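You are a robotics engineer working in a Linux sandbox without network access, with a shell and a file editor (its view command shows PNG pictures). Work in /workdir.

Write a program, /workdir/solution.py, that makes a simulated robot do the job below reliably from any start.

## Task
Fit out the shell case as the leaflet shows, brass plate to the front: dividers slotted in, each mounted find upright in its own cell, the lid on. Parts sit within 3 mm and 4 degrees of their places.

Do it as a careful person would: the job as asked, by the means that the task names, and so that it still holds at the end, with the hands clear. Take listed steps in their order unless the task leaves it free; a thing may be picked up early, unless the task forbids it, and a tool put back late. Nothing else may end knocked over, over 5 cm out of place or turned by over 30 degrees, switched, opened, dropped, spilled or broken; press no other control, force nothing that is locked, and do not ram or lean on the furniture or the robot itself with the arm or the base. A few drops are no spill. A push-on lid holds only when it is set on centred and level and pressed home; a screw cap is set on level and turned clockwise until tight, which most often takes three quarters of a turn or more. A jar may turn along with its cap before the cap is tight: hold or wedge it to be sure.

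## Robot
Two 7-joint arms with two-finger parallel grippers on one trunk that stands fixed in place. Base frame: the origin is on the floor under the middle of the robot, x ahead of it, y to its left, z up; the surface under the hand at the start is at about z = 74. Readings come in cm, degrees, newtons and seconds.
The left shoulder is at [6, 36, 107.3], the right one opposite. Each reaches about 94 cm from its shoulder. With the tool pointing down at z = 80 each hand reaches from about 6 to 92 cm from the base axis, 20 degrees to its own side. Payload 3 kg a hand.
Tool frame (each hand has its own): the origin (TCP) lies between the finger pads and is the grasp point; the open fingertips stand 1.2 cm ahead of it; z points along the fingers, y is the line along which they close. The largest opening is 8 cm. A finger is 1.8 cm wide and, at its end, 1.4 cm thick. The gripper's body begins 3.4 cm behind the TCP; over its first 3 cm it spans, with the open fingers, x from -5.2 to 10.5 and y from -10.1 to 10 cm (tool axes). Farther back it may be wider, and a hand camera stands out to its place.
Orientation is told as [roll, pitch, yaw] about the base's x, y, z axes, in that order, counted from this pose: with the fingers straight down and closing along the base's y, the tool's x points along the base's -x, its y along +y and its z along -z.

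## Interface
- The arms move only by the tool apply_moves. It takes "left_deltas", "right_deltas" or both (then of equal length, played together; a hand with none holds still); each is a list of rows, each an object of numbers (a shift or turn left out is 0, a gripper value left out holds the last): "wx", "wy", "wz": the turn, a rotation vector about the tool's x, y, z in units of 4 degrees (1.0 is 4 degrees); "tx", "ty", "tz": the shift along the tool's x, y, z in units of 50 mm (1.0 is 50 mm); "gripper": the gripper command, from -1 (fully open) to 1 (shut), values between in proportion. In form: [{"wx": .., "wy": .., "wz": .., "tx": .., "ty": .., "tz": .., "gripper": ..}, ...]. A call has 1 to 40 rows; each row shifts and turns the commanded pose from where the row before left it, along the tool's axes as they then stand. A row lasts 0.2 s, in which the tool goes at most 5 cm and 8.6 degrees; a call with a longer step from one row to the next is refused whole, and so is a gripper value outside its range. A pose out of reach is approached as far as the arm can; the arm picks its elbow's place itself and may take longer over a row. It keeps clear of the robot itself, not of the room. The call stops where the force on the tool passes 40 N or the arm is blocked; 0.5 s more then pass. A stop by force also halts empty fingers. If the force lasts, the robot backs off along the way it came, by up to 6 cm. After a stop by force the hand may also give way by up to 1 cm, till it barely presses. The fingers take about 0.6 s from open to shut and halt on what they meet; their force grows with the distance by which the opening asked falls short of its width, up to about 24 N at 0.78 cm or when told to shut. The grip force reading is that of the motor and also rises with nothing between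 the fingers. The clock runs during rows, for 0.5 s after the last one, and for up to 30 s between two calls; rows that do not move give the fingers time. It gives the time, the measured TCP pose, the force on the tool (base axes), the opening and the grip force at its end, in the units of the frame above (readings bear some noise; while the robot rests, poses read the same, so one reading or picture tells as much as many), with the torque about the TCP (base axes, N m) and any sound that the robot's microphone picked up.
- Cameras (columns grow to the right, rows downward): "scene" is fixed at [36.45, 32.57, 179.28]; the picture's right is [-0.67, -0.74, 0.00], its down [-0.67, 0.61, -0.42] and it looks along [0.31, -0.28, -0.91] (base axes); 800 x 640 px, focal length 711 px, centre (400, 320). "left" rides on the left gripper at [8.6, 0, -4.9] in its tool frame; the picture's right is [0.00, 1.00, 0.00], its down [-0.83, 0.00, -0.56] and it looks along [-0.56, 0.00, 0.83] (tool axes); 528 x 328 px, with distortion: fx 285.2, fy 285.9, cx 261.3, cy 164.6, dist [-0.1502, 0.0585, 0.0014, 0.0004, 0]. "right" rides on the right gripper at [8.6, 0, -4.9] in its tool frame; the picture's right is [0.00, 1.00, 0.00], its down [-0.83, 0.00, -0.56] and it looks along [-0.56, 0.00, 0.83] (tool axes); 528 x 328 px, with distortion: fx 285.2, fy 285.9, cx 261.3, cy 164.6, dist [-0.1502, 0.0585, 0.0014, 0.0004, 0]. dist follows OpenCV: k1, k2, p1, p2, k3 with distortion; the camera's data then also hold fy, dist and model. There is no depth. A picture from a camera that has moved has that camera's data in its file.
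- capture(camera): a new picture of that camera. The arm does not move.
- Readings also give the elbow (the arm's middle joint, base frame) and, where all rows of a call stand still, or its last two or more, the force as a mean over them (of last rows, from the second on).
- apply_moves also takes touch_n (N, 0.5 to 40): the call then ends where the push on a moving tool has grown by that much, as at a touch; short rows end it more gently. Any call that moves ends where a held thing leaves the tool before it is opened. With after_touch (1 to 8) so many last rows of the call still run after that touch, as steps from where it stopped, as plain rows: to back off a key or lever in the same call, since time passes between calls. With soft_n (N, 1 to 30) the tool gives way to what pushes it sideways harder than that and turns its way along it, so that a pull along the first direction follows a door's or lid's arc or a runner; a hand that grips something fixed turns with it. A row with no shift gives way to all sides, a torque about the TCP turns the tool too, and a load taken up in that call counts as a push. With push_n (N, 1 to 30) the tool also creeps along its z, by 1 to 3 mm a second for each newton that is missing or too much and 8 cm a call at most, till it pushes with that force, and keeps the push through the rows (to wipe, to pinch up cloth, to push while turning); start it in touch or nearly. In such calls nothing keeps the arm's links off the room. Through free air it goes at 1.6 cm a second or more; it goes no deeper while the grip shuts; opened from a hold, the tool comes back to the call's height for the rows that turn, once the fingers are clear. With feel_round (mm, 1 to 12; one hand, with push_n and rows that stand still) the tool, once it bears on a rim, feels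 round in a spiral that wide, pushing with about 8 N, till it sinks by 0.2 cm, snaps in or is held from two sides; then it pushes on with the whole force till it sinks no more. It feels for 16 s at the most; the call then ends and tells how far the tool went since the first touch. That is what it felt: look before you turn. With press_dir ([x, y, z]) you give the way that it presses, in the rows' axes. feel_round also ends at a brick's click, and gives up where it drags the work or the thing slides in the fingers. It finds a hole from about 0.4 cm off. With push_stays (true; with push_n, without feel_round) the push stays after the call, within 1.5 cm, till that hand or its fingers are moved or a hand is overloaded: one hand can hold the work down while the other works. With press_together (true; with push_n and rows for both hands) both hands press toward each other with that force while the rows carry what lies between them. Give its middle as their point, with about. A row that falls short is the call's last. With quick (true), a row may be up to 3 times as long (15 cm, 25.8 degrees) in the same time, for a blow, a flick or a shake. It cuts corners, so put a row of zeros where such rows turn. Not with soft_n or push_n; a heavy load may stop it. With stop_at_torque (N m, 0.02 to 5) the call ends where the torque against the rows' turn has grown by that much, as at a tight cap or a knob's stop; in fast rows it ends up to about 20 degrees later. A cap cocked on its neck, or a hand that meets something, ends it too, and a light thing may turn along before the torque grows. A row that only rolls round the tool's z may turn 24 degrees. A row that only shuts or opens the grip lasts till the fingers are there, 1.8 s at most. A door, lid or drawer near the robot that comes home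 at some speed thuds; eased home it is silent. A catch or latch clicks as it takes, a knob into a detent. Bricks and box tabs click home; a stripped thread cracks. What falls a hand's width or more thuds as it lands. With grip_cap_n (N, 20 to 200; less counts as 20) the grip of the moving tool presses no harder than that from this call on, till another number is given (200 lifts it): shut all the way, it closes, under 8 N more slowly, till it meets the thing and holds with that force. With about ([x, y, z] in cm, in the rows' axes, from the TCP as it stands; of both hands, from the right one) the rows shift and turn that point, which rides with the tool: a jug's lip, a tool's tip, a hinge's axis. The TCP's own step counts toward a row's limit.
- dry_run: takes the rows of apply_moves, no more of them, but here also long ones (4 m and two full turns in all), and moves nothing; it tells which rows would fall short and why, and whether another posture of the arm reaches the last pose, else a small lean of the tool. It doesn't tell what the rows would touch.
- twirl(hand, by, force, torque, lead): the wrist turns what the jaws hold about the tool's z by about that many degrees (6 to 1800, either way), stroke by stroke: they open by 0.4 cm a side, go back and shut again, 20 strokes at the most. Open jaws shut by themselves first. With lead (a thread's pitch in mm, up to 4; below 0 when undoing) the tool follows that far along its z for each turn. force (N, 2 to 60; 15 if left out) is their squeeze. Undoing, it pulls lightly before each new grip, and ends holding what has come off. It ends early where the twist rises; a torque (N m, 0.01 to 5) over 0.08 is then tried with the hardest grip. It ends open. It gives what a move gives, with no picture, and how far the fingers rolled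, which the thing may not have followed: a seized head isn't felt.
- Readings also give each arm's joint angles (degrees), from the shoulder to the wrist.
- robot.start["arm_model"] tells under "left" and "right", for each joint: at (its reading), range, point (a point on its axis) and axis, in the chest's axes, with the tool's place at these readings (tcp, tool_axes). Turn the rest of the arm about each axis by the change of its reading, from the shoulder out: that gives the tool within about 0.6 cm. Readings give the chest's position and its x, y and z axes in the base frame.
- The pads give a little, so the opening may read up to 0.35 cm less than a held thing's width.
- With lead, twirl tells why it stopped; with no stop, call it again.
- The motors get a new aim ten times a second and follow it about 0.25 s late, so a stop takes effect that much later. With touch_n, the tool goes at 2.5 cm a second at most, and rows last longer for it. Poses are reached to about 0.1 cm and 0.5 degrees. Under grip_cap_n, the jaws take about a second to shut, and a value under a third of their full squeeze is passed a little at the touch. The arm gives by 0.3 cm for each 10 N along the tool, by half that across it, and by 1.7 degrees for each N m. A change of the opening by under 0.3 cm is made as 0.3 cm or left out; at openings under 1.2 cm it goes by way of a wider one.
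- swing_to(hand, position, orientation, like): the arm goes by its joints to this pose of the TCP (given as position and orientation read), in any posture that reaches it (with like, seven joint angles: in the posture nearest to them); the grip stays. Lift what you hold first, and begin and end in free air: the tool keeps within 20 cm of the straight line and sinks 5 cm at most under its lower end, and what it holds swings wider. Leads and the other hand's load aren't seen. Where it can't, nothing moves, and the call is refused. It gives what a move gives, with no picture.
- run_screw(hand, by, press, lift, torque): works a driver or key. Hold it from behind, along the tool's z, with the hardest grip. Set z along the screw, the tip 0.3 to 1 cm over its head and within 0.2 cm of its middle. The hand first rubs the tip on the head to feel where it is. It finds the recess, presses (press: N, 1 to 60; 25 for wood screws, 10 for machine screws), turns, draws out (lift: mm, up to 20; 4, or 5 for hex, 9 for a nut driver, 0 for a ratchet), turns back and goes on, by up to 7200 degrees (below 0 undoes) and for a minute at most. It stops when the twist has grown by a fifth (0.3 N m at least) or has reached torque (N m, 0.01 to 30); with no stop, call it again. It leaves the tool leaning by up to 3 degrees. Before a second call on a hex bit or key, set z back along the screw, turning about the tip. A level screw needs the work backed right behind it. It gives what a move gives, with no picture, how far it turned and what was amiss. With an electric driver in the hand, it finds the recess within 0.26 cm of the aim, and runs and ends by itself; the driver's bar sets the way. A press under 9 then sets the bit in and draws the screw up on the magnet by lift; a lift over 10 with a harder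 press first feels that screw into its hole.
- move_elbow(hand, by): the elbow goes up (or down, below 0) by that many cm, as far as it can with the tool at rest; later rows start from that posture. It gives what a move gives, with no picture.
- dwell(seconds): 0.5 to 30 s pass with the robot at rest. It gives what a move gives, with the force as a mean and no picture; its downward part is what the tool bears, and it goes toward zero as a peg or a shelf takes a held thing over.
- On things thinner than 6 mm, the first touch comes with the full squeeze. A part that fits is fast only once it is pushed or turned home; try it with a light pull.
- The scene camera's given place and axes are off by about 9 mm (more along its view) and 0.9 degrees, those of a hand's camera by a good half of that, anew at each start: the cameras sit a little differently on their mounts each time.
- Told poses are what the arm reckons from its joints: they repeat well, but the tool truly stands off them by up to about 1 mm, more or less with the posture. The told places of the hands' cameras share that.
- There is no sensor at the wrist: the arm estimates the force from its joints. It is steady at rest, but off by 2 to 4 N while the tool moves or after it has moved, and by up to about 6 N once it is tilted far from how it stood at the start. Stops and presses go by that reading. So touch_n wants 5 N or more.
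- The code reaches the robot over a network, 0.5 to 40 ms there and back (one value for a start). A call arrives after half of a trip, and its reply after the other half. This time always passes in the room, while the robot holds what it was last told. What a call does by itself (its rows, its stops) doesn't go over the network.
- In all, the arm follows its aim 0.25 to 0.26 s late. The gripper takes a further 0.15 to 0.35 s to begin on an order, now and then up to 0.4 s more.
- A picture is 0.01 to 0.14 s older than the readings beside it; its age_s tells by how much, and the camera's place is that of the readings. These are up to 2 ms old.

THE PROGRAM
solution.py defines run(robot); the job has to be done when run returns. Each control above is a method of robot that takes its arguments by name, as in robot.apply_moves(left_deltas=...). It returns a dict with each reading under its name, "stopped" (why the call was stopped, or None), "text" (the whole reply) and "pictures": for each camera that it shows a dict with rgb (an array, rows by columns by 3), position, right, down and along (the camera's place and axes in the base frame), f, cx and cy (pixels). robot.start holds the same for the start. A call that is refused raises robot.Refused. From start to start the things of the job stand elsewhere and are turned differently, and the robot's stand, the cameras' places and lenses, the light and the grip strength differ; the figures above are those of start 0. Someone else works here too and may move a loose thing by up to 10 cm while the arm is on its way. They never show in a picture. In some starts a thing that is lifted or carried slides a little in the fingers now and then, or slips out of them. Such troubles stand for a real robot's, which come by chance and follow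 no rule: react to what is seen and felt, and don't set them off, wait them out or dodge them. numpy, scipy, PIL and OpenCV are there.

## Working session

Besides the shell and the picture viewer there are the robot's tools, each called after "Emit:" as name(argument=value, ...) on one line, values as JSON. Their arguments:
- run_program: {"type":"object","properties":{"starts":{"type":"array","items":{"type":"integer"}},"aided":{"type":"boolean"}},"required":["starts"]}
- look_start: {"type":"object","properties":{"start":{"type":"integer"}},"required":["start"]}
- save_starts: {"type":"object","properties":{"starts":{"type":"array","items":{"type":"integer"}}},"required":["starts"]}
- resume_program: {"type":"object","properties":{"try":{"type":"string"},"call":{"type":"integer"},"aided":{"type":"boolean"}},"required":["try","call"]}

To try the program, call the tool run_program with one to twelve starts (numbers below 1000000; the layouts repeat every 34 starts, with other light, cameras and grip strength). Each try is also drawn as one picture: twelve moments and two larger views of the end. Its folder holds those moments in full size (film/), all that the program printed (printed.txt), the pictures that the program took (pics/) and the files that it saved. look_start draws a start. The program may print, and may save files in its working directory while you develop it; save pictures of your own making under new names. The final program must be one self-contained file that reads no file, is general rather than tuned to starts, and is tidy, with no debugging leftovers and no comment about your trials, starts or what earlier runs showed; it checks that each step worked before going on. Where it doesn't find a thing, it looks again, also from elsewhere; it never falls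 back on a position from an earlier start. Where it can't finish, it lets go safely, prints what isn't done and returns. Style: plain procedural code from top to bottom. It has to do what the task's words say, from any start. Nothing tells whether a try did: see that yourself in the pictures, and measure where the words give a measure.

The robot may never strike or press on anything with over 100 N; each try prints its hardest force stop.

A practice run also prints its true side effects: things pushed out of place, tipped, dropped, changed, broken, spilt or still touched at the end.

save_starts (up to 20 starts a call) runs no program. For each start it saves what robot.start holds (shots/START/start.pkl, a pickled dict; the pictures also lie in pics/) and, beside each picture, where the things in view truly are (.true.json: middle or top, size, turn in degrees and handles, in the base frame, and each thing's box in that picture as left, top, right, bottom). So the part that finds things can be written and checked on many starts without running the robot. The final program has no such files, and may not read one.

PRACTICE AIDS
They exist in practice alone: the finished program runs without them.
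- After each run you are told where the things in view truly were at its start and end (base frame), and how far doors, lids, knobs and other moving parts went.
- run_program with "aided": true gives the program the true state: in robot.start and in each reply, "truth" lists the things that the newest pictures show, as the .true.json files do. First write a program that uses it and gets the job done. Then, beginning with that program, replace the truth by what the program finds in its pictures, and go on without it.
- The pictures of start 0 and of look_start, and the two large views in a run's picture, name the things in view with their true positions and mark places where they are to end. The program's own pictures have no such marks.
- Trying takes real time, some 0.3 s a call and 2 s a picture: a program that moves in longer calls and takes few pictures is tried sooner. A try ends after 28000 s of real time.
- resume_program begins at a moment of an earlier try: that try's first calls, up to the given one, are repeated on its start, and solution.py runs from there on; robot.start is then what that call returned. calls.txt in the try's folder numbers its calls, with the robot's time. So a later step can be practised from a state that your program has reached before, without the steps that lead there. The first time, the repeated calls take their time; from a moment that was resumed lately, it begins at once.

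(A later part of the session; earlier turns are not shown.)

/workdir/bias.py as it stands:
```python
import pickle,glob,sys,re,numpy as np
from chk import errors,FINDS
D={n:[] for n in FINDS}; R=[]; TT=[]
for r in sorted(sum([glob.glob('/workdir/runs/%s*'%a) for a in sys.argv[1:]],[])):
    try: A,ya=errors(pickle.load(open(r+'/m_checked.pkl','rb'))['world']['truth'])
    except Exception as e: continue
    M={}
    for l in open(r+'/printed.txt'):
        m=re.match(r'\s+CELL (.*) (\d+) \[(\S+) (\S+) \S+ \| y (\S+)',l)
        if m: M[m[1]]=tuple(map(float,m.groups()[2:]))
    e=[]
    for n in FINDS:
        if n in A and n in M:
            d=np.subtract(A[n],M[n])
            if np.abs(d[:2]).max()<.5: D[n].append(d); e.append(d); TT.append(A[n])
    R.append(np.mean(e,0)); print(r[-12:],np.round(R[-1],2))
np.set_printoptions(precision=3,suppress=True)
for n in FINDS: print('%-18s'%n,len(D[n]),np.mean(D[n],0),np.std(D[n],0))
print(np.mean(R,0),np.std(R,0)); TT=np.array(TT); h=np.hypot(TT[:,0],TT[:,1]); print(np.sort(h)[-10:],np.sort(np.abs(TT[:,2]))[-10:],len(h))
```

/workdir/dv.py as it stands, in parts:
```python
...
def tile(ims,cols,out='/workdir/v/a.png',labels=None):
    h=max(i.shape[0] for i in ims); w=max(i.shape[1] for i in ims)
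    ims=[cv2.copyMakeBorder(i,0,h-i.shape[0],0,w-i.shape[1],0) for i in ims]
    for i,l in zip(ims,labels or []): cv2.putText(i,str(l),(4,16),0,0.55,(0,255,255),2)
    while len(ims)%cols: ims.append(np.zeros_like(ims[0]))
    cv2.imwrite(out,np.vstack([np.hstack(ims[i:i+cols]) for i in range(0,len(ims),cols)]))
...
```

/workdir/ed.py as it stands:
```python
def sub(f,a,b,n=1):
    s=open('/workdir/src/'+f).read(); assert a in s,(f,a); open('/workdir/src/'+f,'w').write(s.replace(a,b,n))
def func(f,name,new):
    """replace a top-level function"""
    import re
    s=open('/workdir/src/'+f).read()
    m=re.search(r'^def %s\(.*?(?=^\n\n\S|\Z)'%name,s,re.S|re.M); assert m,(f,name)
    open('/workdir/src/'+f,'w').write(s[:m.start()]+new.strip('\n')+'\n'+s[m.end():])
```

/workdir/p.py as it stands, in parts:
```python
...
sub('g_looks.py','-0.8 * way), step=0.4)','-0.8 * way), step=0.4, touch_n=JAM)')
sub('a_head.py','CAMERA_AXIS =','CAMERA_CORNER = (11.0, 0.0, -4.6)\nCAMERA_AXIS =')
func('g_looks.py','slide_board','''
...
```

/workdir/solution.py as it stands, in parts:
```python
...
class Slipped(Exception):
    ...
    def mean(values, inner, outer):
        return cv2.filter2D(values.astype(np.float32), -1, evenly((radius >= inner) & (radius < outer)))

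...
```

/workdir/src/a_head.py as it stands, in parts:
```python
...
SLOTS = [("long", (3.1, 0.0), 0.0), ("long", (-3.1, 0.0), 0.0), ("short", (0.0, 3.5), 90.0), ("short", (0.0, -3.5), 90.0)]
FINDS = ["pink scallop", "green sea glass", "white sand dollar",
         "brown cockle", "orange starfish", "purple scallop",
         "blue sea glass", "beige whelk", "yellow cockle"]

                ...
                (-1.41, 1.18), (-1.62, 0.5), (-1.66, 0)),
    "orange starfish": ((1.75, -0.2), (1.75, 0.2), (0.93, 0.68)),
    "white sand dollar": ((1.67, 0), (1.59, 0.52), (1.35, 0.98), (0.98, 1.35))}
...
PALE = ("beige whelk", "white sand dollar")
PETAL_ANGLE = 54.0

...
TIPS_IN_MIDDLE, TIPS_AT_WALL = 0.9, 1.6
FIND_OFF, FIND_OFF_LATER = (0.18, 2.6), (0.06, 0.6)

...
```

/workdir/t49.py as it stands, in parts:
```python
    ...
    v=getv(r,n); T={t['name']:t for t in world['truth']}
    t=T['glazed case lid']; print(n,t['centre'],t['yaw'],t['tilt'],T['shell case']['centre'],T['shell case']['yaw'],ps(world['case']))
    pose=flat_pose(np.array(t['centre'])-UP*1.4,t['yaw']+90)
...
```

```bash
cd /workdir && cat > p67.py <<'E'
from ed import *
sub('a_head.py','((1.75, -0.2), (1.75, 0.2), (0.93, 0.68))','((1.75, -0.17), (1.75, 0.23), (0.92, 0.7))')
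sub('a_head.py','PETAL_ANGLE = 54.0','PETAL_ANGLE = 53.5')
sub('a_head.py','(0.18, 2.6), (0.06, 0.6)','(0.17, 2.4), (0.07, 0.8)')
E
PYTHONPATH=. python3 p67.py; python3 clean.py && cp solution.py sol_v2.py && cp -r src src_bak_066 && cat > judge.py <<'E'
"""judge.py FILE: errors from the 'truly, at the end' lines pasted into FILE"""
import re,sys,numpy as np
FINDS=["pink scallop","green sea glass","white sand dollar","brown cockle","orange starfish","purple scallop","blue sea glass","beige whelk","yellow cockle"]
w=lambda a,p:(a+p/2)%p-p/2
for l in open(sys.argv[1]):
    T=[(n.strip(),np.array(eval(c)),float(y)) for n,c,y in re.findall(r'([a-z ]+) middle (\[.*?\]), turned (\S+) degrees',l)]
    if not T: continue
    D=[t for t in T if 'divider' in t[0]]; cen=np.mean([t[1] for t in D],0); yaw=np.mean([w(t[2],90) for t in D])
    R=np.array([[np.cos(np.radians(yaw)),-np.sin(np.radians(yaw))],[np.sin(np.radians(yaw)),np.cos(np.radians(yaw))]])
    E=[]
    for n,c,y in T:
        n=n.replace('mounted ','')
        if n in FINDS:
            r,k=divmod(FINDS.index(n),3); e=R.T@(c-cen)[:2]-((1-r)*6.2,(1-k)*7)
            E.append((np.hypot(*e),abs(w(y+90-yaw,72 if 'star' in n or 'dollar' in n else 360)),n))
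    lid=[t for t in T if t[0]=='glazed case lid'][0]
    print(l[:4],len(D),len(E),'div z',{float(t[1][2]) for t in D},'worst %.2f %s'%max(E)[::2],'| %.1f %s'%max(e[1:] for e in E),'| lid',np.round(lid[1]-cen,2),w(lid[2]+90-yaw,180))
E
```

```text
unused: [] twice: set()
unused local grid_outline {'eye'}
unused local finger_outline {'eye'}
undefined: set()
["origin is the middle of its underside; the case's x axis poi", 'The first view is from above; others are the places of the o', 'print(f"The {name} may sit a little off its place.")', 'print(f"Stopped: {trouble}. Not fitted: {\', \'.join(undone())']
2409 lines; long: 0
```

Emit:
run_program(starts=[157,158,159,160,161,162,163,164,165,166])

```text
start 157: the program ran to its end; ended at 1382 s after 827 calls; force stops 0; side effects: none; picture: runs/066_start157/film.png
truly, at the start (base frame, cm): long divider middle [80.5, 32.4, 76.1], turned -94.0 degrees; short divider middle [82.6, -23.5, 76.1], turned -90.0 degrees; long divider middle [85.3, 32.1, 76.1], turned -94.0 degrees; short divider middle [87.4, -23.5, 76.1], turned -90.0 degrees; mounted pink scallop middle [68.3, -31.3, 75.8], turned -90.0 degrees; mounted green sea glass middle [54.6, -16.6, 75.3], turned -21.0 degrees; mounted white sand dollar middle [78.5, -22.3, 75.7], turned -20.0 degrees; mounted brown cockle middle [54.8, -29.8, 75.6], turned 85.0 degrees; mounted orange starfish middle [77.9, -12.4, 75.8], turned 2.0 degrees; mounted purple scallop middle [62.9, -30.9, 75.8], turned -2.0 degrees; mounted blue sea glass middle [75.8, -31.3, 75.6], turned -67.0 degrees; mounted beige whelk middle [71.9, -11.3, 76.1], turned 126.0 degrees; mounted yellow cockle middle [68.3, -23.5, 75.9], turned -113.0 degrees; glazed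 case lid middle [65.6, 33.3, 76.5], turned -94.0 degrees; shell case middle [73.8, 4.5, 76.3], turned -90.0 degrees; mounted shell board middle [72.8, -23.5, 74.8], turned -90.0 degrees
truly, at the end (base frame, cm): long divider middle [73.5, 4.4, 76.5], turned -93.0 degrees; short divider middle [70.6, 8.0, 76.5], turned -3.0 degrees; long divider middle [67.3, 4.7, 76.5], turned -93.0 degrees; short divider middle [70.3, 1.1, 76.5], turned -3.0 degrees; mounted pink scallop middle [76.9, 11.3, 76.2], turned -91.0 degrees; mounted green sea glass middle [76.6, 4.3, 76.0], turned -93.0 degrees; mounted white sand dollar middle [76.2, -2.7, 76.1], turned -21.0 degrees; mounted brown cockle middle [70.9, 11.5, 76.3], turned -93.0 degrees; mounted orange starfish middle [70.5, 4.5, 76.2], turned -93.0 degrees; mounted purple scallop middle [70.1, -2.5, 76.2], turned -94.0 degrees; mounted blue sea glass middle [64.5, 11.8, 76.0], turned -92.0 degrees; mounted beige whelk middle [64.3, 4.8, 76.5], turned -93.0 degrees; mounted yellow cockle middle [63.9, -2.0, 76.3], turned -93.0 degrees; glazed case lid middle [70.4, 4.5, 79.7], turned -93.0 degrees; case lid board middle [69.8, 33.1, 74.8], turned -94.0 degrees; mounted shell board middle [72.8, -23.6, 74.8], turned -91.0 degrees

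start 158: the program ran to its end; ended at 1496 s after 897 calls; force stops 0; side effects: none; picture: runs/066_start158/film.png
truly, at the start (base frame, cm): long divider middle [82.6, 32.5, 76.1], turned -90.0 degrees; short divider middle [82.6, -23.5, 76.1], turned -90.0 degrees; long divider middle [87.4, 32.5, 76.1], turned -90.0 degrees; short divider middle [87.4, -23.5, 76.1], turned -90.0 degrees; mounted pink scallop middle [67.1, -31.8, 75.8], turned -5.0 degrees; mounted green sea glass middle [54.7, -10.4, 75.3], turned 83.0 degrees; mounted white sand dollar middle [74.5, -19.3, 75.7], turned 93.0 degrees; mounted brown cockle middle [59.2, -34.5, 75.9], turned 88.0 degrees; mounted orange starfish middle [78.7, -13.8, 75.8], turned -100.0 degrees; mounted purple scallop middle [56.4, -22.3, 75.8], turned 136.0 degrees; mounted blue sea glass middle [75.8, -31.3, 75.6], turned -67.0 degrees; mounted beige whelk middle [67.0, -18.2, 76.1], turned -175.0 degrees; mounted yellow cockle middle [65.1, -24.4, 75.9], turned -150.0 degrees; glazed case lid middle [68.2, 30.8, 76.5], turned 77.0 degrees; case lid board middle [72.8, 32.5, 74.8], turned -90.0 degrees; shell case middle [73.8, 4.5, 76.3], turned -90.0 degrees
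truly, at the end (base frame, cm): long divider middle [72.9, 5.1, 76.5], turned 89.0 degrees; short divider middle [69.9, 8.6, 76.5], turned 179.0 degrees; long divider middle [66.7, 5.1, 76.5], turned -91.0 degrees; short divider middle [69.7, 1.6, 76.5], turned 179.0 degrees; mounted pink scallop middle [76.0, 12.0, 76.2], turned -90.0 degrees; mounted green sea glass middle [75.9, 5.0, 76.0], turned -91.0 degrees; mounted white sand dollar middle [76.0, -1.9, 76.1], turned 124.0 degrees; mounted brown cockle middle [69.8, 12.2, 76.3], turned -91.0 degrees; mounted orange starfish middle [69.9, 5.1, 76.2], turned -90.0 degrees; mounted purple scallop middle [69.7, -2.0, 76.2], turned -91.0 degrees; mounted blue sea glass middle [63.7, 12.3, 76.0], turned -91.0 degrees; mounted beige whelk middle [63.5, 5.2, 76.5], turned -90.0 degrees; mounted yellow cockle middle [63.6, -1.7, 76.3], turned -91.0 degrees; glazed case lid middle [69.8, 5.1, 79.7], turned 89.0 degrees; case lid board middle [72.7, 32.5, 74.8], turned -90.0 degrees; mounted shell board middle [72.8, -23.5, 74.8], turned -91.0 degrees

start 159: the program ran to its end; ended at 1304 s after 776 calls; force stops 0; side effects: none; picture: runs/066_start159/film.png
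truly, at the start (base frame, cm): long divider middle [80.2, 28.7, 76.1], turned -92.0 degrees; short divider middle [82.6, -28.5, 76.1], turned -90.0 degrees; long divider middle [85.0, 28.5, 76.1], turned -92.0 degrees; short divider middle [87.4, -28.5, 76.1], turned -90.0 degrees; mounted pink scallop middle [67.3, -37.2, 75.8], turned 38.0 degrees; mounted green sea glass middle [56.0, -18.5, 75.6], turned 119.0 degrees; mounted white sand dollar middle [78.4, -27.1, 75.7], turned 159.0 degrees; mounted brown cockle middle [56.0, -40.7, 75.9], turned -31.0 degrees; mounted orange starfish middle [69.6, -23.5, 75.8], turned -37.0 degrees; mounted purple scallop middle [57.2, -30.4, 75.8], turned 17.0 degrees; mounted blue sea glass middle [75.5, -33.3, 75.6], turned 159.0 degrees; mounted beige whelk middle [65.2, -15.7, 76.1], turned -99.0 degrees; mounted yellow cockle middle [68.8, -30.0, 75.9], turned 26.0 degrees; glazed case lid middle [67.3, 27.5, 76.5], turned 84.0 degrees; mounted shell board middle [72.8, -28.5, 74.8], turned -90.0 degrees; shell case middle [73.8, -0.5, 76.3], turned -90.0 degrees
truly, at the end (base frame, cm): long divider middle [73.4, -0.2, 76.5], turned 90.0 degrees; short divider middle [70.3, 3.3, 76.5], turned 0.0 degrees; long divider middle [67.2, -0.2, 76.5], turned -90.0 degrees; short divider middle [70.3, -3.7, 76.5], turned 0.0 degrees; mounted pink scallop middle [76.5, 6.9, 76.2], turned -89.0 degrees; mounted green sea glass middle [76.6, -0.3, 76.0], turned -91.0 degrees; mounted white sand dollar middle [76.5, -7.2, 76.1], turned 125.0 degrees; mounted brown cockle middle [70.3, 6.8, 76.3], turned -90.0 degrees; mounted orange starfish middle [70.4, -0.1, 76.2], turned -17.0 degrees; mounted purple scallop middle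 [70.3, -7.1, 76.2], turned -91.0 degrees; mounted blue sea glass middle [64.2, 6.8, 76.0], turned -90.0 degrees; mounted beige whelk middle [64.3, -0.2, 76.5], turned -89.0 degrees; mounted yellow cockle middle [64.1, -7.0, 76.3], turned -90.0 degrees; glazed case lid middle [70.3, -0.3, 79.7], turned 90.0 degrees; case lid board middle [69.5, 29.1, 74.8], turned -92.0 degrees; mounted shell board middle [72.7, -28.4, 74.8], turned -90.0 degrees

start 160: the program ran to its end; ended at 1254 s after 769 calls; force stops 0; side effects: none; picture: runs/066_start160/film.png
truly, at the start (base frame, cm): long divider middle [80.3, 33.1, 76.1], turned -90.0 degrees; short divider middle [82.6, -23.5, 76.1], turned -90.0 degrees; long divider middle [85.1, 33.0, 76.1], turned -90.0 degrees; short divider middle [87.4, -23.5, 76.1], turned -90.0 degrees; mounted pink scallop middle [68.3, -31.3, 75.8], turned -90.0 degrees; mounted green sea glass middle [58.1, -11.2, 75.6], turned -134.0 degrees; mounted white sand dollar middle [75.8, -23.5, 75.7], turned -90.0 degrees; mounted brown cockle middle [56.9, -31.7, 75.9], turned -136.0 degrees; mounted orange starfish middle [75.8, -15.7, 75.8], turned -113.0 degrees; mounted purple scallop middle [59.2, -24.9, 75.8], turned -160.0 degrees; mounted blue sea glass middle [75.8, -31.3, 75.6], turned -67.0 degrees; mounted beige whelk middle [68.7, -16.8, 76.1], turned 175.0 degrees; mounted yellow cockle middle [66.7, -23.7, 75.9], turned -51.0 degrees; glazed case lid middle [64.9, 31.5, 76.5], turned 163.0 degrees; shell case middle [73.8, 4.5, 76.3], turned -90.0 degrees; mounted shell board middle [72.8, -23.5, 74.8], turned -90.0 degrees
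truly, at the end (base frame, cm): long divider middle [73.1, 4.6, 76.5], turned 89.0 degrees; short divider middle [70.1, 8.1, 76.5], turned 0.0 degrees; long divider middle [66.9, 4.7, 76.5], turned -91.0 degrees; short divider middle [70.0, 1.1, 76.5], turned -1.0 degrees; mounted pink scallop middle [76.1, 11.7, 76.2], turned -90.0 degrees; mounted green sea glass middle [76.2, 4.6, 76.0], turned -91.0 degrees; mounted white sand dollar middle [76.2, -2.4, 76.1], turned -91.0 degrees; mounted brown cockle middle [70.1, 11.6, 76.3], turned -89.0 degrees; mounted orange starfish middle [70.1, 4.6, 76.2], turned -91.0 degrees; mounted purple scallop middle [69.9, -2.3, 76.2], turned -92.0 degrees; mounted blue sea glass middle [63.9, 11.7, 76.0], turned -91.0 degrees; mounted beige whelk middle [63.9, 4.8, 76.5], turned -92.0 degrees; mounted yellow cockle middle [63.7, -2.4, 76.3], turned -92.0 degrees; glazed case lid middle [70.1, 4.6, 79.7], turned 89.0 degrees; case lid board middle [70.5, 33.1, 74.8], turned -90.0 degrees; mounted shell board middle [72.7, -23.5, 74.8], turned -90.0 degrees

start 161: the program ran to its end; ended at 1299 s after 795 calls; force stops 0; side effects: none; picture: runs/066_start161/film.png
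truly, at the start (base frame, cm): long divider middle [81.3, 38.3, 76.1], turned -90.0 degrees; short divider middle [82.6, -18.5, 76.1], turned -90.0 degrees; long divider middle [86.1, 38.3, 76.1], turned -90.0 degrees; short divider middle [87.4, -18.5, 76.1], turned -90.0 degrees; mounted pink scallop middle [68.3, -26.3, 75.8], turned -90.0 degrees; mounted green sea glass middle [60.4, -7.7, 75.6], turned 32.0 degrees; mounted white sand dollar middle [75.8, -18.5, 75.7], turned -90.0 degrees; mounted brown cockle middle [81.3, -32.5, 75.6], turned -154.0 degrees; mounted orange starfish middle [76.5, -9.8, 75.8], turned -18.0 degrees; mounted purple scallop middle [60.8, -18.5, 75.8], turned -44.0 degrees; mounted blue sea glass middle [73.5, -27.3, 75.6], turned 93.0 degrees; mounted beige whelk middle [70.1, -12.1, 76.1], turned 92.0 degrees; mounted yellow cockle middle [67.3, -19.4, 75.9], turned 111.0 degrees; glazed case lid middle [66.3, 38.2, 76.5], turned -90.0 degrees; shell case middle [73.8, 9.5, 76.3], turned -90.0 degrees; mounted shell board middle [72.8, -18.5, 74.8], turned -90.0 degrees
truly, at the end (base frame, cm): long divider middle [72.9, 10.2, 76.5], turned -89.0 degrees; short divider middle [69.8, 13.6, 76.5], turned -179.0 degrees; long divider middle [66.8, 10.0, 76.5], turned -89.0 degrees; short divider middle [69.9, 6.6, 76.5], turned -179.0 degrees; mounted pink scallop middle [75.8, 17.3, 76.2], turned -88.0 degrees; mounted green sea glass middle [76.1, 10.3, 76.0], turned -89.0 degrees; mounted white sand dollar middle [76.2, 3.2, 76.1], turned -89.0 degrees; mounted brown cockle middle [69.7, 17.0, 76.3], turned -89.0 degrees; mounted orange starfish middle [69.9, 10.2, 76.2], turned -17.0 degrees; mounted purple scallop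 middle [69.9, 3.2, 76.2], turned -89.0 degrees; mounted blue sea glass middle [63.5, 16.9, 76.0], turned -88.0 degrees; mounted beige whelk middle [63.7, 10.0, 76.5], turned -90.0 degrees; mounted yellow cockle middle [63.8, 2.9, 76.3], turned -89.0 degrees; glazed case lid middle [69.9, 10.1, 79.7], turned -89.0 degrees; case lid board middle [69.9, 38.2, 74.8], turned -90.0 degrees

start 162: the program ran to its end; ended at 1555 s after 909 calls; force stops 0; side effects: none; picture: runs/066_start162/film.png
truly, at the start (base frame, cm): long divider middle [81.9, 30.8, 76.1], turned -93.0 degrees; short divider middle [82.6, -23.5, 76.1], turned -90.0 degrees; long divider middle [86.7, 30.6, 76.1], turned -93.0 degrees; short divider middle [87.4, -23.5, 76.1], turned -90.0 degrees; mounted pink scallop middle [63.8, -29.8, 75.8], turned 90.0 degrees; mounted green sea glass middle [56.5, -9.9, 75.5], turned 48.0 degrees; mounted white sand dollar middle [78.6, -22.5, 75.7], turned 59.0 degrees; mounted brown cockle middle [54.6, -31.0, 75.6], turned -68.0 degrees; mounted orange starfish middle [77.3, -12.1, 75.8], turned -45.0 degrees; mounted purple scallop middle [56.2, -23.8, 75.8], turned -152.0 degrees; mounted blue sea glass middle [70.3, -30.6, 75.6], turned -155.0 degrees; mounted beige whelk middle [68.3, -15.7, 76.1], turned -44.0 degrees; mounted yellow cockle middle [71.0, -23.9, 75.9], turned 24.0 degrees; glazed case lid middle [66.9, 31.6, 76.5], turned -93.0 degrees; case lid board middle [72.1, 31.3, 74.8], turned -93.0 degrees; shell case middle [73.8, 4.5, 76.3], turned -90.0 degrees
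truly, at the end (base frame, cm): long divider middle [73.5, 4.5, 76.5], turned 88.0 degrees; short divider middle [70.5, 8.1, 76.5], turned -1.0 degrees; long divider middle [67.3, 4.7, 76.5], turned -91.0 degrees; short divider middle [70.3, 1.1, 76.5], turned -2.0 degrees; mounted pink scallop middle [76.6, 11.4, 76.2], turned -91.0 degrees; mounted green sea glass middle [76.5, 4.5, 76.0], turned -92.0 degrees; mounted white sand dollar middle [76.3, -2.5, 76.1], turned 52.0 degrees; mounted brown cockle middle [70.5, 11.5, 76.3], turned -91.0 degrees; mounted orange starfish middle [70.5, 4.6, 76.2], turned -17.0 degrees; mounted purple scallop middle [70.2, -2.3, 76.2], turned -92.0 degrees; mounted blue sea glass middle [64.4, 11.7, 76.0], turned -90.0 degrees; mounted beige whelk middle [64.3, 4.7, 76.5], turned -93.0 degrees; mounted yellow cockle middle [64.0, -2.3, 76.3], turned -91.0 degrees; glazed case lid middle [70.3, 4.5, 79.7], turned -91.0 degrees; case lid board middle [71.9, 31.2, 74.8], turned -93.0 degrees; mounted shell board middle [72.8, -23.5, 74.8], turned -90.0 degrees

start 163: the program ran to its end; ended at 1615 s after 985 calls; force stops 0; side effects: none; picture: runs/066_start163/film.png
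truly, at the start (base frame, cm): long divider middle [82.0, 32.7, 76.1], turned -89.0 degrees; short divider middle [82.6, -23.5, 76.1], turned -90.0 degrees; long divider middle [86.8, 32.7, 76.1], turned -89.0 degrees; short divider middle [87.4, -23.5, 76.1], turned -90.0 degrees; mounted pink scallop middle [68.3, -31.3, 75.8], turned -90.0 degrees; mounted green sea glass middle [54.7, -10.2, 75.3], turned -162.0 degrees; mounted white sand dollar middle [78.3, -24.3, 75.7], turned -162.0 degrees; mounted brown cockle middle [57.2, -32.7, 75.9], turned 66.0 degrees; mounted orange starfish middle [75.8, -15.7, 75.8], turned -113.0 degrees; mounted purple scallop middle [63.3, -24.3, 75.8], turned -70.0 degrees; mounted blue sea glass middle [75.8, -31.3, 75.6], turned -67.0 degrees; mounted beige whelk middle [68.3, -15.7, 76.1], turned -44.0 degrees; mounted yellow cockle middle [69.8, -24.3, 75.9], turned 18.0 degrees; glazed case lid middle [67.0, 32.6, 76.5], turned -89.0 degrees; shell case middle [73.8, 4.5, 76.3], turned -90.0 degrees; case lid board middle [72.2, 32.6, 74.8], turned -89.0 degrees
truly, at the end (base frame, cm): long divider middle [72.7, 4.7, 76.5], turned -99.0 degrees; short divider middle [70.3, 8.6, 76.5], turned -9.0 degrees; long divider middle [66.6, 5.7, 76.5], turned -99.0 degrees; short divider middle [69.1, 1.7, 76.5], turned -9.0 degrees; mounted pink scallop middle [76.9, 11.3, 76.2], turned -98.0 degrees; mounted green sea glass middle [75.8, 4.2, 76.0], turned -100.0 degrees; mounted white sand dollar middle [74.8, -2.7, 76.1], turned -171.0 degrees; mounted brown cockle middle [70.8, 12.2, 76.3], turned -100.0 degrees; mounted orange starfish middle [69.7, 5.3, 76.2], turned -98.0 degrees; mounted purple scallop middle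 [68.5, -1.5, 76.2], turned -99.0 degrees; mounted blue sea glass middle [64.7, 13.2, 76.0], turned -96.0 degrees; mounted beige whelk middle [63.5, 6.2, 76.5], turned -100.0 degrees; mounted yellow cockle middle [62.5, -0.6, 76.3], turned -100.0 degrees; glazed case lid middle [69.7, 5.1, 79.7], turned -99.0 degrees; case lid board middle [70.5, 32.6, 74.8], turned -90.0 degrees; mounted shell board middle [72.8, -23.6, 74.8], turned -91.0 degrees

start 164: the program ran to its end; ended at 1531 s after 924 calls; force stops 0; side effects: none; picture: runs/066_start164/film.png
truly, at the start (base frame, cm): long divider middle [81.5, 31.3, 76.1], turned -95.0 degrees; short divider middle [82.6, -23.5, 76.1], turned -90.0 degrees; long divider middle [86.3, 30.9, 76.1], turned -95.0 degrees; short divider middle [87.4, -23.5, 76.1], turned -90.0 degrees; mounted pink scallop middle [68.3, -31.3, 75.8], turned -90.0 degrees; mounted green sea glass middle [57.4, -10.0, 75.5], turned 82.0 degrees; mounted white sand dollar middle [75.8, -23.5, 75.7], turned -90.0 degrees; mounted brown cockle middle [62.9, -37.6, 75.6], turned 6.0 degrees; mounted orange starfish middle [78.1, -18.0, 75.8], turned 167.0 degrees; mounted purple scallop middle [60.8, -23.5, 75.8], turned -44.0 degrees; mounted blue sea glass middle [74.1, -31.8, 75.6], turned 68.0 degrees; mounted beige whelk middle [69.6, -12.8, 76.1], turned 176.0 degrees; mounted yellow cockle middle [67.1, -20.2, 75.9], turned 11.0 degrees; glazed case lid middle [66.6, 32.6, 76.5], turned -95.0 degrees; mounted shell board middle [72.8, -23.5, 74.8], turned -90.0 degrees; shell case middle [73.8, 4.5, 76.3], turned -90.0 degrees
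truly, at the end (base frame, cm): long divider middle [73.5, 4.6, 76.5], turned -92.0 degrees; short divider middle [70.5, 8.2, 76.5], turned -2.0 degrees; long divider middle [67.3, 4.8, 76.5], turned -92.0 degrees; short divider middle [70.2, 1.2, 76.5], turned -2.0 degrees; mounted pink scallop middle [76.7, 11.6, 76.2], turned -91.0 degrees; mounted green sea glass middle [76.5, 4.5, 76.0], turned -93.0 degrees; mounted white sand dollar middle [76.4, -2.5, 76.1], turned -94.0 degrees; mounted brown cockle middle [70.6, 11.8, 76.3], turned -92.0 degrees; mounted orange starfish middle [70.6, 4.7, 76.2], turned -164.0 degrees; mounted purple scallop middle [70.2, -2.1, 76.2], turned -92.0 degrees; mounted blue sea glass middle [64.5, 11.9, 76.0], turned -93.0 degrees; mounted beige whelk middle [64.2, 5.0, 76.5], turned -93.0 degrees; mounted yellow cockle middle [64.0, -2.1, 76.3], turned -92.0 degrees; glazed case lid middle [70.3, 4.7, 79.7], turned -92.0 degrees; case lid board middle [69.9, 32.3, 74.8], turned -95.0 degrees; mounted shell board middle [72.7, -23.5, 74.8], turned -91.0 degrees

start 165: the program ran to its end; ended at 1403 s after 856 calls; force stops 0; side effects: none; picture: runs/066_start165/film.png
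truly, at the start (base frame, cm): long divider middle [81.5, 29.1, 76.1], turned -91.0 degrees; short divider middle [82.6, -28.5, 76.1], turned -90.0 degrees; long divider middle [86.3, 29.1, 76.1], turned -91.0 degrees; short divider middle [87.4, -28.5, 76.1], turned -90.0 degrees; mounted pink scallop middle [68.3, -36.3, 75.8], turned -90.0 degrees; mounted green sea glass middle [58.0, -15.9, 75.6], turned -125.0 degrees; mounted white sand dollar middle [75.8, -28.5, 75.7], turned -90.0 degrees; mounted brown cockle middle [56.5, -22.2, 75.9], turned 98.0 degrees; mounted orange starfish middle [76.9, -21.8, 75.8], turned 52.0 degrees; mounted purple scallop middle [58.0, -32.8, 75.8], turned 129.0 degrees; mounted blue sea glass middle [74.8, -36.8, 75.6], turned -105.0 degrees; mounted beige whelk middle [68.6, -17.7, 76.1], turned -134.0 degrees; mounted yellow cockle middle [68.3, -28.5, 75.9], turned -113.0 degrees; glazed case lid middle [66.5, 29.3, 76.5], turned -91.0 degrees; shell case middle [73.8, -0.5, 76.3], turned -90.0 degrees; case lid board middle [71.7, 29.3, 74.8], turned -91.0 degrees
truly, at the end (base frame, cm): long divider middle [73.1, -0.5, 76.5], turned -92.0 degrees; short divider middle [70.2, 3.1, 76.5], turned -2.0 degrees; long divider middle [66.9, -0.3, 76.5], turned -92.0 degrees; short divider middle [69.9, -3.9, 76.5], turned 178.0 degrees; mounted pink scallop middle [76.5, 6.4, 76.2], turned -91.0 degrees; mounted green sea glass middle [76.2, -0.5, 76.0], turned -91.0 degrees; mounted white sand dollar middle [75.9, -7.5, 76.1], turned -91.0 degrees; mounted brown cockle middle [70.3, 6.5, 76.3], turned -92.0 degrees; mounted orange starfish middle [70.1, -0.3, 76.2], turned 52.0 degrees; mounted purple scallop middle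 [69.9, -7.2, 76.2], turned -92.0 degrees; mounted blue sea glass middle [64.2, 6.7, 76.0], turned -92.0 degrees; mounted beige whelk middle [64.0, -0.1, 76.5], turned -92.0 degrees; mounted yellow cockle middle [63.6, -7.1, 76.3], turned -92.0 degrees; glazed case lid middle [70.0, -0.4, 79.7], turned -92.0 degrees; case lid board middle [69.9, 29.3, 74.8], turned -91.0 degrees; mounted shell board middle [72.7, -28.5, 74.8], turned -91.0 degrees

start 166: the program ran to its end; ended at 1357 s after 828 calls; force stops 0; side effects: none; picture: runs/066_start166/film.png
truly, at the start (base frame, cm): long divider middle [81.0, 41.9, 76.1], turned -95.0 degrees; short divider middle [82.6, -13.5, 76.1], turned -90.0 degrees; long divider middle [85.7, 41.5, 76.1], turned -95.0 degrees; short divider middle [87.4, -13.5, 76.1], turned -90.0 degrees; mounted pink scallop middle [68.3, -21.3, 75.8], turned -90.0 degrees; mounted green sea glass middle [59.2, -0.6, 75.6], turned -78.0 degrees; mounted white sand dollar middle [75.8, -13.5, 75.7], turned -90.0 degrees; mounted brown cockle middle [61.6, -25.1, 75.9], turned -155.0 degrees; mounted orange starfish middle [75.8, -5.7, 75.8], turned -113.0 degrees; mounted purple scallop middle [55.0, -13.7, 75.6], turned -165.0 degrees; mounted blue sea glass middle [77.7, -21.7, 75.6], turned 151.0 degrees; mounted beige whelk middle [68.3, -5.7, 76.1], turned -44.0 degrees; mounted yellow cockle middle [69.3, -12.3, 75.9], turned -161.0 degrees; glazed case lid middle [66.0, 43.3, 76.5], turned -95.0 degrees; case lid board middle [71.2, 42.9, 74.8], turned -95.0 degrees; shell case middle [73.8, 14.5, 76.3], turned -90.0 degrees
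truly, at the end (base frame, cm): long divider middle [72.8, 14.8, 76.5], turned -92.0 degrees; short divider middle [69.9, 18.4, 76.5], turned 178.0 degrees; long divider middle [66.6, 15.1, 76.5], turned 88.0 degrees; short divider middle [69.6, 11.5, 76.5], turned -2.0 degrees; mounted pink scallop middle [76.0, 21.8, 76.2], turned -91.0 degrees; mounted green sea glass middle [75.8, 14.8, 76.0], turned -92.0 degrees; mounted white sand dollar middle [75.6, 7.8, 76.1], turned -92.0 degrees; mounted brown cockle middle [69.9, 21.9, 76.3], turned -92.0 degrees; mounted orange starfish middle [69.7, 14.9, 76.2], turned -92.0 degrees; mounted purple scallop middle [69.4, 8.1, 76.2], turned -92.0 degrees; mounted blue sea glass middle [63.7, 22.1, 76.0], turned -91.0 degrees; mounted beige whelk middle [63.6, 15.2, 76.5], turned -93.0 degrees; mounted yellow cockle middle [63.3, 8.2, 76.3], turned -92.0 degrees; glazed case lid middle [69.7, 14.9, 79.7], turned -92.0 degrees; case lid board middle [70.3, 42.9, 74.8], turned -96.0 degrees; shell case middle [69.7, 15.0, 76.3], turned -92.0 degrees
```

```bash
cd /workdir && cmp solution.py sol_v2.py && echo same; wc -c runs/066_*/printed.txt; cat runs/066_*/printed.txt | head; cat > end066.txt <<'E'
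157 : long divider middle [73.5, 4.4, 76.5], turned -93.0 degrees; short divider middle [70.6, 8.0, 76.5], turned -3.0 degrees; long divider middle [67.3, 4.7, 76.5], turned -93.0 degrees; short divider middle [70.3, 1.1, 76.5], turned -3.0 degrees; mounted pink scallop middle [76.9, 11.3, 76.2], turned -91.0 degrees; mounted green sea glass middle [76.6, 4.3, 76.0], turned -93.0 degrees; mounted white sand dollar middle [76.2, -2.7, 76.1], turned -21.0 degrees; mounted brown cockle middle [70.9, 11.5, 76.3], turned -93.0 degrees; mounted orange starfish middle [70.5, 4.5, 76.2], turned -93.0 degrees; mounted purple scallop middle [70.1, -2.5, 76.2], turned -94.0 degrees; mounted blue sea glass middle [64.5, 11.8, 76.0], turned -92.0 degrees; mounted beige whelk middle [64.3, 4.8, 76.5], turned -93.0 degrees; mounted yellow cockle middle [63.9, -2.0, 76.3], turned -93.0 degrees; glazed case lid middle [70.4, 4.5, 79.7], turned -93.0 degrees
158 : long divider middle [72.9, 5.1, 76.5], turned 89.0 degrees; short divider middle [69.9, 8.6, 76.5], turned 179.0 degrees; long divider middle [66.7, 5.1, 76.5], turned -91.0 degrees; short divider middle [69.7, 1.6, 76.5], turned 179.0 degrees; mounted pink scallop middle [76.0, 12.0, 76.2], turned -90.0 degrees; mounted green sea glass middle [75.9, 5.0, 76.0], turned -91.0 degrees; mounted white sand dollar middle [76.0, -1.9, 76.1], turned 124.0 degrees; mounted brown cockle middle [69.8, 12.2, 76.3], turned -91.0 degrees; mounted orange starfish middle [69.9, 5.1, 76.2], turned -90.0 degrees; mounted purple scallop middle [69.7, -2.0, 76.2], turned -91.0 degrees; mounted blue sea glass middle [63.7, 12.3, 76.0], turned -91.0 degrees; mounted beige whelk middle [63.5, 5.2, 76.5], turned -90.0 degrees; mounted yellow cockle middle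 [63.6, -1.7, 76.3], turned -91.0 degrees; glazed case lid middle [69.8, 5.1, 79.7], turned 89.0 degrees
159 : long divider middle [73.4, -0.2, 76.5], turned 90.0 degrees; short divider middle [70.3, 3.3, 76.5], turned 0.0 degrees; long divider middle [67.2, -0.2, 76.5], turned -90.0 degrees; short divider middle [70.3, -3.7, 76.5], turned 0.0 degrees; mounted pink scallop middle [76.5, 6.9, 76.2], turned -89.0 degrees; mounted green sea glass middle [76.6, -0.3, 76.0], turned -91.0 degrees; mounted white sand dollar middle [76.5, -7.2, 76.1], turned 125.0 degrees; mounted brown cockle middle [70.3, 6.8, 76.3], turned -90.0 degrees; mounted orange starfish middle [70.4, -0.1, 76.2], turned -17.0 degrees; mounted purple scallop middle [70.3, -7.1, 76.2], turned -91.0 degrees; mounted blue sea glass middle [64.2, 6.8, 76.0], turned -90.0 degrees; mounted beige whelk middle [64.3, -0.2, 76.5], turned -89.0 degrees; mounted yellow cockle middle [64.1, -7.0, 76.3], turned -90.0 degrees; glazed case lid middle [70.3, -0.3, 79.7], turned 90.0 degrees
160 : long divider middle [73.1, 4.6, 76.5], turned 89.0 degrees; short divider middle [70.1, 8.1, 76.5], turned 0.0 degrees; long divider middle [66.9, 4.7, 76.5], turned -91.0 degrees; short divider middle [70.0, 1.1, 76.5], turned -1.0 degrees; mounted pink scallop middle [76.1, 11.7, 76.2], turned -90.0 degrees; mounted green sea glass middle [76.2, 4.6, 76.0], turned -91.0 degrees; mounted white sand dollar middle [76.2, -2.4, 76.1], turned -91.0 degrees; mounted brown cockle middle [70.1, 11.6, 76.3], turned -89.0 degrees; mounted orange starfish middle [70.1, 4.6, 76.2], turned -91.0 degrees; mounted purple scallop middle [69.9, -2.3, 76.2], turned -92.0 degrees; mounted blue sea glass middle [63.9, 11.7, 76.0], turned -91.0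 degrees; mounted beige whelk middle [63.9, 4.8, 76.5], turned -92.0 degrees; mounted yellow cockle middle [63.7, -2.4, 76.3], turned -92.0 degrees; glazed case lid middle [70.1, 4.6, 79.7], turned 89.0 degrees
161 : long divider middle [72.9, 10.2, 76.5], turned -89.0 degrees; short divider middle [69.8, 13.6, 76.5], turned -179.0 degrees; long divider middle [66.8, 10.0, 76.5], turned -89.0 degrees; short divider middle [69.9, 6.6, 76.5], turned -179.0 degrees; mounted pink scallop middle [75.8, 17.3, 76.2], turned -88.0 degrees; mounted green sea glass middle [76.1, 10.3, 76.0], turned -89.0 degrees; mounted white sand dollar middle [76.2, 3.2, 76.1], turned -89.0 degrees; mounted brown cockle middle [69.7, 17.0, 76.3], turned -89.0 degrees; mounted orange starfish middle [69.9, 10.2, 76.2], turned -17.0 degrees; mounted purple scallop middle [69.9, 3.2, 76.2], turned -89.0 degrees; mounted blue sea glass middle [63.5, 16.9, 76.0], turned -88.0 degrees; mounted beige whelk middle [63.7, 10.0, 76.5], turned -90.0 degrees; mounted yellow cockle middle [63.8, 2.9, 76.3], turned -89.0 degrees; glazed case lid middle [69.9, 10.1, 79.7], turned -89.0 degrees
162 : long divider middle [73.5, 4.5, 76.5], turned 88.0 degrees; short divider middle [70.5, 8.1, 76.5], turned -1.0 degrees; long divider middle [67.3, 4.7, 76.5], turned -91.0 degrees; short divider middle [70.3, 1.1, 76.5], turned -2.0 degrees; mounted pink scallop middle [76.6, 11.4, 76.2], turned -91.0 degrees; mounted green sea glass middle [76.5, 4.5, 76.0], turned -92.0 degrees; mounted white sand dollar middle [76.3, -2.5, 76.1], turned 52.0 degrees; mounted brown cockle middle [70.5, 11.5, 76.3], turned -91.0 degrees; mounted orange starfish middle [70.5, 4.6, 76.2], turned -17.0 degrees; mounted purple scallop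 middle [70.2, -2.3, 76.2], turned -92.0 degrees; mounted blue sea glass middle [64.4, 11.7, 76.0], turned -90.0 degrees; mounted beige whelk middle [64.3, 4.7, 76.5], turned -93.0 degrees; mounted yellow cockle middle [64.0, -2.3, 76.3], turned -91.0 degrees; glazed case lid middle [70.3, 4.5, 79.7], turned -91.0 degrees
163 : long divider middle [72.7, 4.7, 76.5], turned -99.0 degrees; short divider middle [70.3, 8.6, 76.5], turned -9.0 degrees; long divider middle [66.6, 5.7, 76.5], turned -99.0 degrees; short divider middle [69.1, 1.7, 76.5], turned -9.0 degrees; mounted pink scallop middle [76.9, 11.3, 76.2], turned -98.0 degrees; mounted green sea glass middle [75.8, 4.2, 76.0], turned -100.0 degrees; mounted white sand dollar middle [74.8, -2.7, 76.1], turned -171.0 degrees; mounted brown cockle middle [70.8, 12.2, 76.3], turned -100.0 degrees; mounted orange starfish middle [69.7, 5.3, 76.2], turned -98.0 degrees; mounted purple scallop middle [68.5, -1.5, 76.2], turned -99.0 degrees; mounted blue sea glass middle [64.7, 13.2, 76.0], turned -96.0 degrees; mounted beige whelk middle [63.5, 6.2, 76.5], turned -100.0 degrees; mounted yellow cockle middle [62.5, -0.6, 76.3], turned -100.0 degrees; glazed case lid middle [69.7, 5.1, 79.7], turned -99.0 degrees
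164 : long divider middle [73.5, 4.6, 76.5], turned -92.0 degrees; short divider middle [70.5, 8.2, 76.5], turned -2.0 degrees; long divider middle [67.3, 4.8, 76.5], turned -92.0 degrees; short divider middle [70.2, 1.2, 76.5], turned -2.0 degrees; mounted pink scallop middle [76.7, 11.6, 76.2], turned -91.0 degrees; mounted green sea glass middle [76.5, 4.5, 76.0], turned -93.0 degrees; mounted white sand dollar middle [76.4, -2.5, 76.1], turned -94.0 degrees; mounted brown cockle middle [70.6, 11.8, 76.3], turned -92.0 degrees; mounted orange starfish middle [70.6, 4.7, 76.2], turned -164.0 degrees; mounted purple scallop middle [70.2, -2.1, 76.2], turned -92.0 degrees; mounted blue sea glass middle [64.5, 11.9, 76.0], turned -93.0 degrees; mounted beige whelk middle [64.2, 5.0, 76.5], turned -93.0 degrees; mounted yellow cockle middle [64.0, -2.1, 76.3], turned -92.0 degrees; glazed case lid middle [70.3, 4.7, 79.7], turned -92.0 degrees
165 : long divider middle [73.1, -0.5, 76.5], turned -92.0 degrees; short divider middle [70.2, 3.1, 76.5], turned -2.0 degrees; long divider middle [66.9, -0.3, 76.5], turned -92.0 degrees; short divider middle [69.9, -3.9, 76.5], turned 178.0 degrees; mounted pink scallop middle [76.5, 6.4, 76.2], turned -91.0 degrees; mounted green sea glass middle [76.2, -0.5, 76.0], turned -91.0 degrees; mounted white sand dollar middle [75.9, -7.5, 76.1], turned -91.0 degrees; mounted brown cockle middle [70.3, 6.5, 76.3], turned -92.0 degrees; mounted orange starfish middle [70.1, -0.3, 76.2], turned 52.0 degrees; mounted purple scallop middle [69.9, -7.2, 76.2], turned -92.0 degrees; mounted blue sea glass middle [64.2, 6.7, 76.0], turned -92.0 degrees; mounted beige whelk middle [64.0, -0.1, 76.5], turned -92.0 degrees; mounted yellow cockle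 middle [63.6, -7.1, 76.3], turned -92.0 degrees; glazed case lid middle [70.0, -0.4, 79.7], turned -92.0 degrees
166 : long divider middle [72.8, 14.8, 76.5], turned -92.0 degrees; short divider middle [69.9, 18.4, 76.5], turned 178.0 degrees; long divider middle [66.6, 15.1, 76.5], turned 88.0 degrees; short divider middle [69.6, 11.5, 76.5], turned -2.0 degrees; mounted pink scallop middle [76.0, 21.8, 76.2], turned -91.0 degrees; mounted green sea glass middle [75.8, 14.8, 76.0], turned -92.0 degrees; mounted white sand dollar middle [75.6, 7.8, 76.1], turned -92.0 degrees; mounted brown cockle middle [69.9, 21.9, 76.3], turned -92.0 degrees; mounted orange starfish middle [69.7, 14.9, 76.2], turned -92.0 degrees; mounted purple scallop middle [69.4, 8.1, 76.2], turned -92.0 degrees; mounted blue sea glass middle [63.7, 22.1, 76.0], turned -91.0 degrees; mounted beige whelk middle [63.6, 15.2, 76.5], turned -93.0 degrees; mounted yellow cockle middle [63.3, 8.2, 76.3], turned -92.0 degrees; glazed case lid middle [69.7, 14.9, 79.7], turned -92.0 degrees
E
python3 judge.py end066.txt; head -5 runs/066_start163/calls.txt | cut -c1-250; ls runs/066_start163 runs/066_start163/film
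```

```text
same
0 runs/066_start157/printed.txt
0 runs/066_start158/printed.txt
0 runs/066_start159/printed.txt
0 runs/066_start160/printed.txt
0 runs/066_start161/printed.txt
0 runs/066_start162/printed.txt
0 runs/066_start163/printed.txt
0 runs/066_start164/printed.txt
0 runs/066_start165/printed.txt
0 runs/066_start166/printed.txt
0 total
157  4 9 div z {76.5} worst 0.12 yellow cockle | 2.0 pink scallop | lid [-0.02 -0.05  3.2 ] 0.0
158  4 9 div z {76.5} worst 0.16 white sand dollar | 1.0 white sand dollar | lid [0.  0.  3.2] 0.0
159  4 9 div z {76.5} worst 0.20 beige whelk | 1.0 white sand dollar | lid [ 0.  -0.1  3.2] 0.0
160  4 9 div z {76.5} worst 0.27 pink scallop | 1.8 brown cockle | lid [ 0.07 -0.03  3.2 ] -0.25
161  4 9 div z {76.5} worst 0.16 pink scallop | 1.0 pink scallop | lid [0.05 0.   3.2 ] 0.0
162  4 9 div z {76.5} worst 0.18 pink scallop | 2.5 orange starfish | lid [-0.1 -0.1  3.2] 0.5
163  4 9 div z {76.5} worst 0.25 purple scallop | 3.0 blue sea glass | lid [ 0.03 -0.08  3.2 ] 0.0
164  4 9 div z {76.5} worst 0.22 orange starfish | 2.0 white sand dollar | lid [-0.08  0.    3.2 ] 0.0
165  4 9 div z {76.5} worst 0.23 purple scallop | 1.0 white sand dollar | lid [-0.03 -0.    3.2 ] 0.0
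166  4 9 div z {76.5} worst 0.18 pink scallop | 1.0 pink scallop | lid [-0.02 -0.05  3.2 ] 0.0
1 2.1 s swing_to
2 3.9 s swing_to
3 3.9 s capture
4 8.0 s apply_moves
5 8.1 s capture
runs/066_start163:
calls.txt
film
film.png
pics
printed.txt
solution.py

runs/066_start163/film:
00_0s.png
01_47s.png
02_96s.png
03_160s.png
04_264s.png
05_378s.png
06_588s.png
07_766s.png
08_942s.png
09_1161s.png
10_1357s.png
11_1615s.png
```

View /workdir/runs/066_start163/film.png

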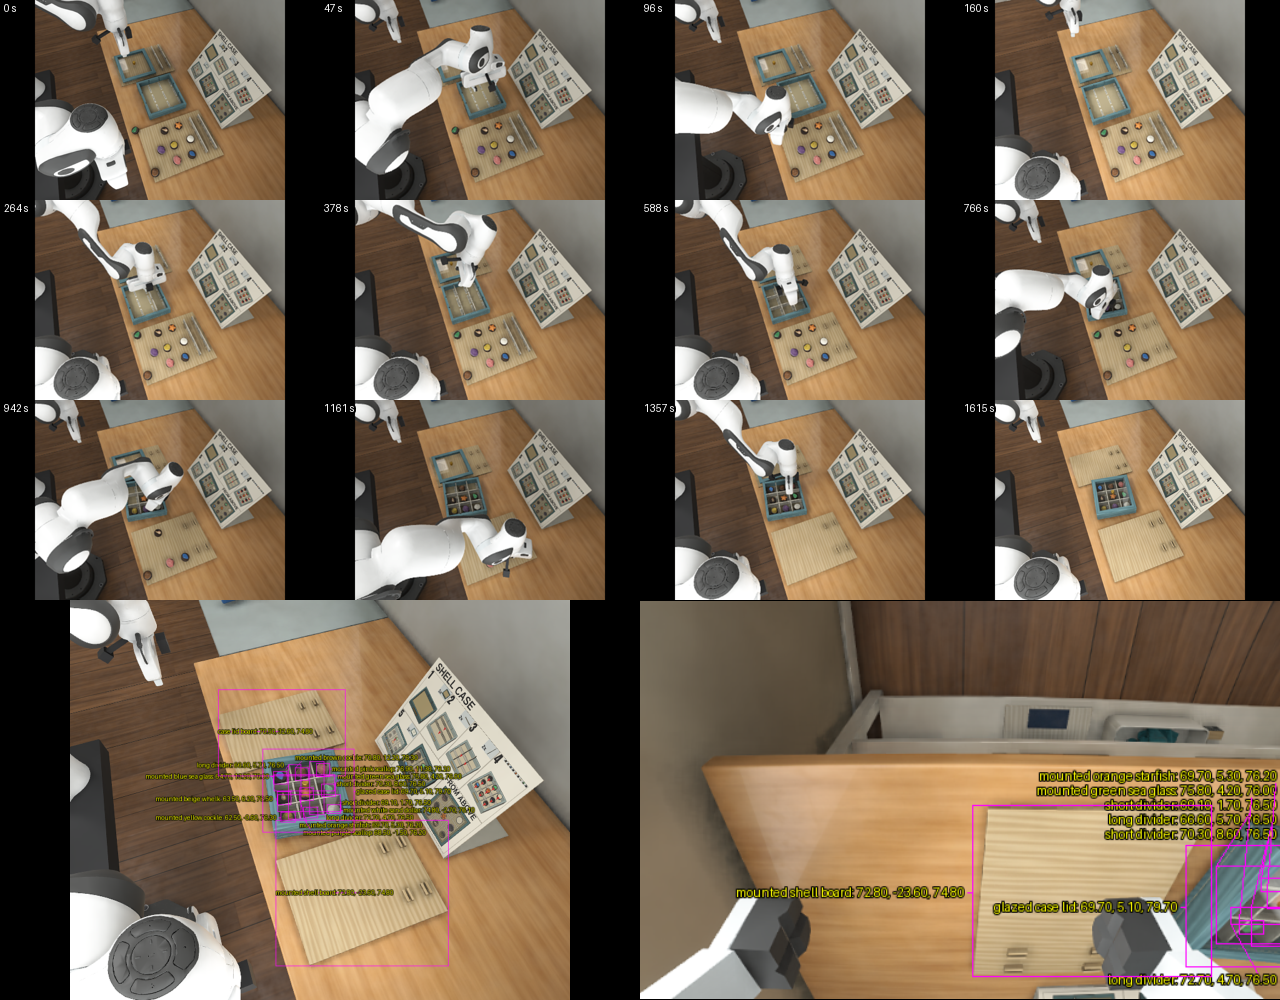

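```bash
cd /workdir && for d in runs/066_*; do echo $d $(awk '{ $1="";$2="";$3=""; print }' $d/calls.txt | cut -c1-70 | sort | uniq -c | tr -s ' ' | tr '\n' ';'); done; ls runs/066_start163/pics | wc -l; ls runs/066_start163/pics | sed -n 30,70p | tr '\n' ' '
```

```text
runs/066_start157 671 apply_moves; 128 capture; 28 swing_to;
runs/066_start158 734 apply_moves; 130 capture; 33 swing_to;
runs/066_start159 628 apply_moves; 121 capture; 27 swing_to;
runs/066_start160 623 apply_moves; 120 capture; 26 swing_to;
runs/066_start161 649 apply_moves; 120 capture; 26 swing_to;
runs/066_start162 745 apply_moves; 131 capture; 33 swing_to;
runs/066_start163 822 apply_moves; 133 capture; 30 swing_to;
runs/066_start164 766 apply_moves; 126 capture; 32 swing_to;
runs/066_start165 706 apply_moves; 121 capture; 29 swing_to;
runs/066_start166 673 apply_moves; 123 capture; 32 swing_to;
272
033_right.png 035_right.json 035_right.png 038_right.json 038_right.png 040_right.json 040_right.png 045_left.json 045_left.png 049_right.json 049_right.png 052_right.json 052_right.png 056_right.json 056_right.png 075_left.json 075_left.png 089_left.json 089_left.png 091_left.json 091_left.png 1000_right.json 1000_right.png 1004_left.json 1004_left.png 1007_left.json 1007_left.png 1014_left.json 1014_left.png 1016_left.json 1016_left.png 1031_left.json 1031_left.png 1034_right.json 1034_right.png 1046_right.json 1046_right.png 105_left.json 105_left.png 110_right.json 110_right.png 
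```

```bash
cd /workdir && cat > pm.py <<'E'
"""pm.py RUNDIR first last cols scale: tile of the program's own pictures by order"""
import sys,glob,cv2,numpy as np,os
from dv import tile
d=sys.argv[1]; F=sorted(glob.glob(d+'/pics/*.png'),key=lambda f:int(os.path.basename(f).split('_')[0]))
F=[f for f in F if not os.path.basename(f).startswith('000')]
a,b,c,s=int(sys.argv[2]),int(sys.argv[3]),int(sys.argv[4]),float(sys.argv[5])
tile([cv2.resize(cv2.imread(f),(int(528*s),int(328*s)),interpolation=cv2.INTER_AREA) for f in F[a:b]],c,labels=['%d %s'%(a+i,os.path.basename(f)[:-4]) for i,f in enumerate(F[a:b])])
E
python3 pm.py runs/066_start163 16 32 4 0.75
```

```text
(no output)
```

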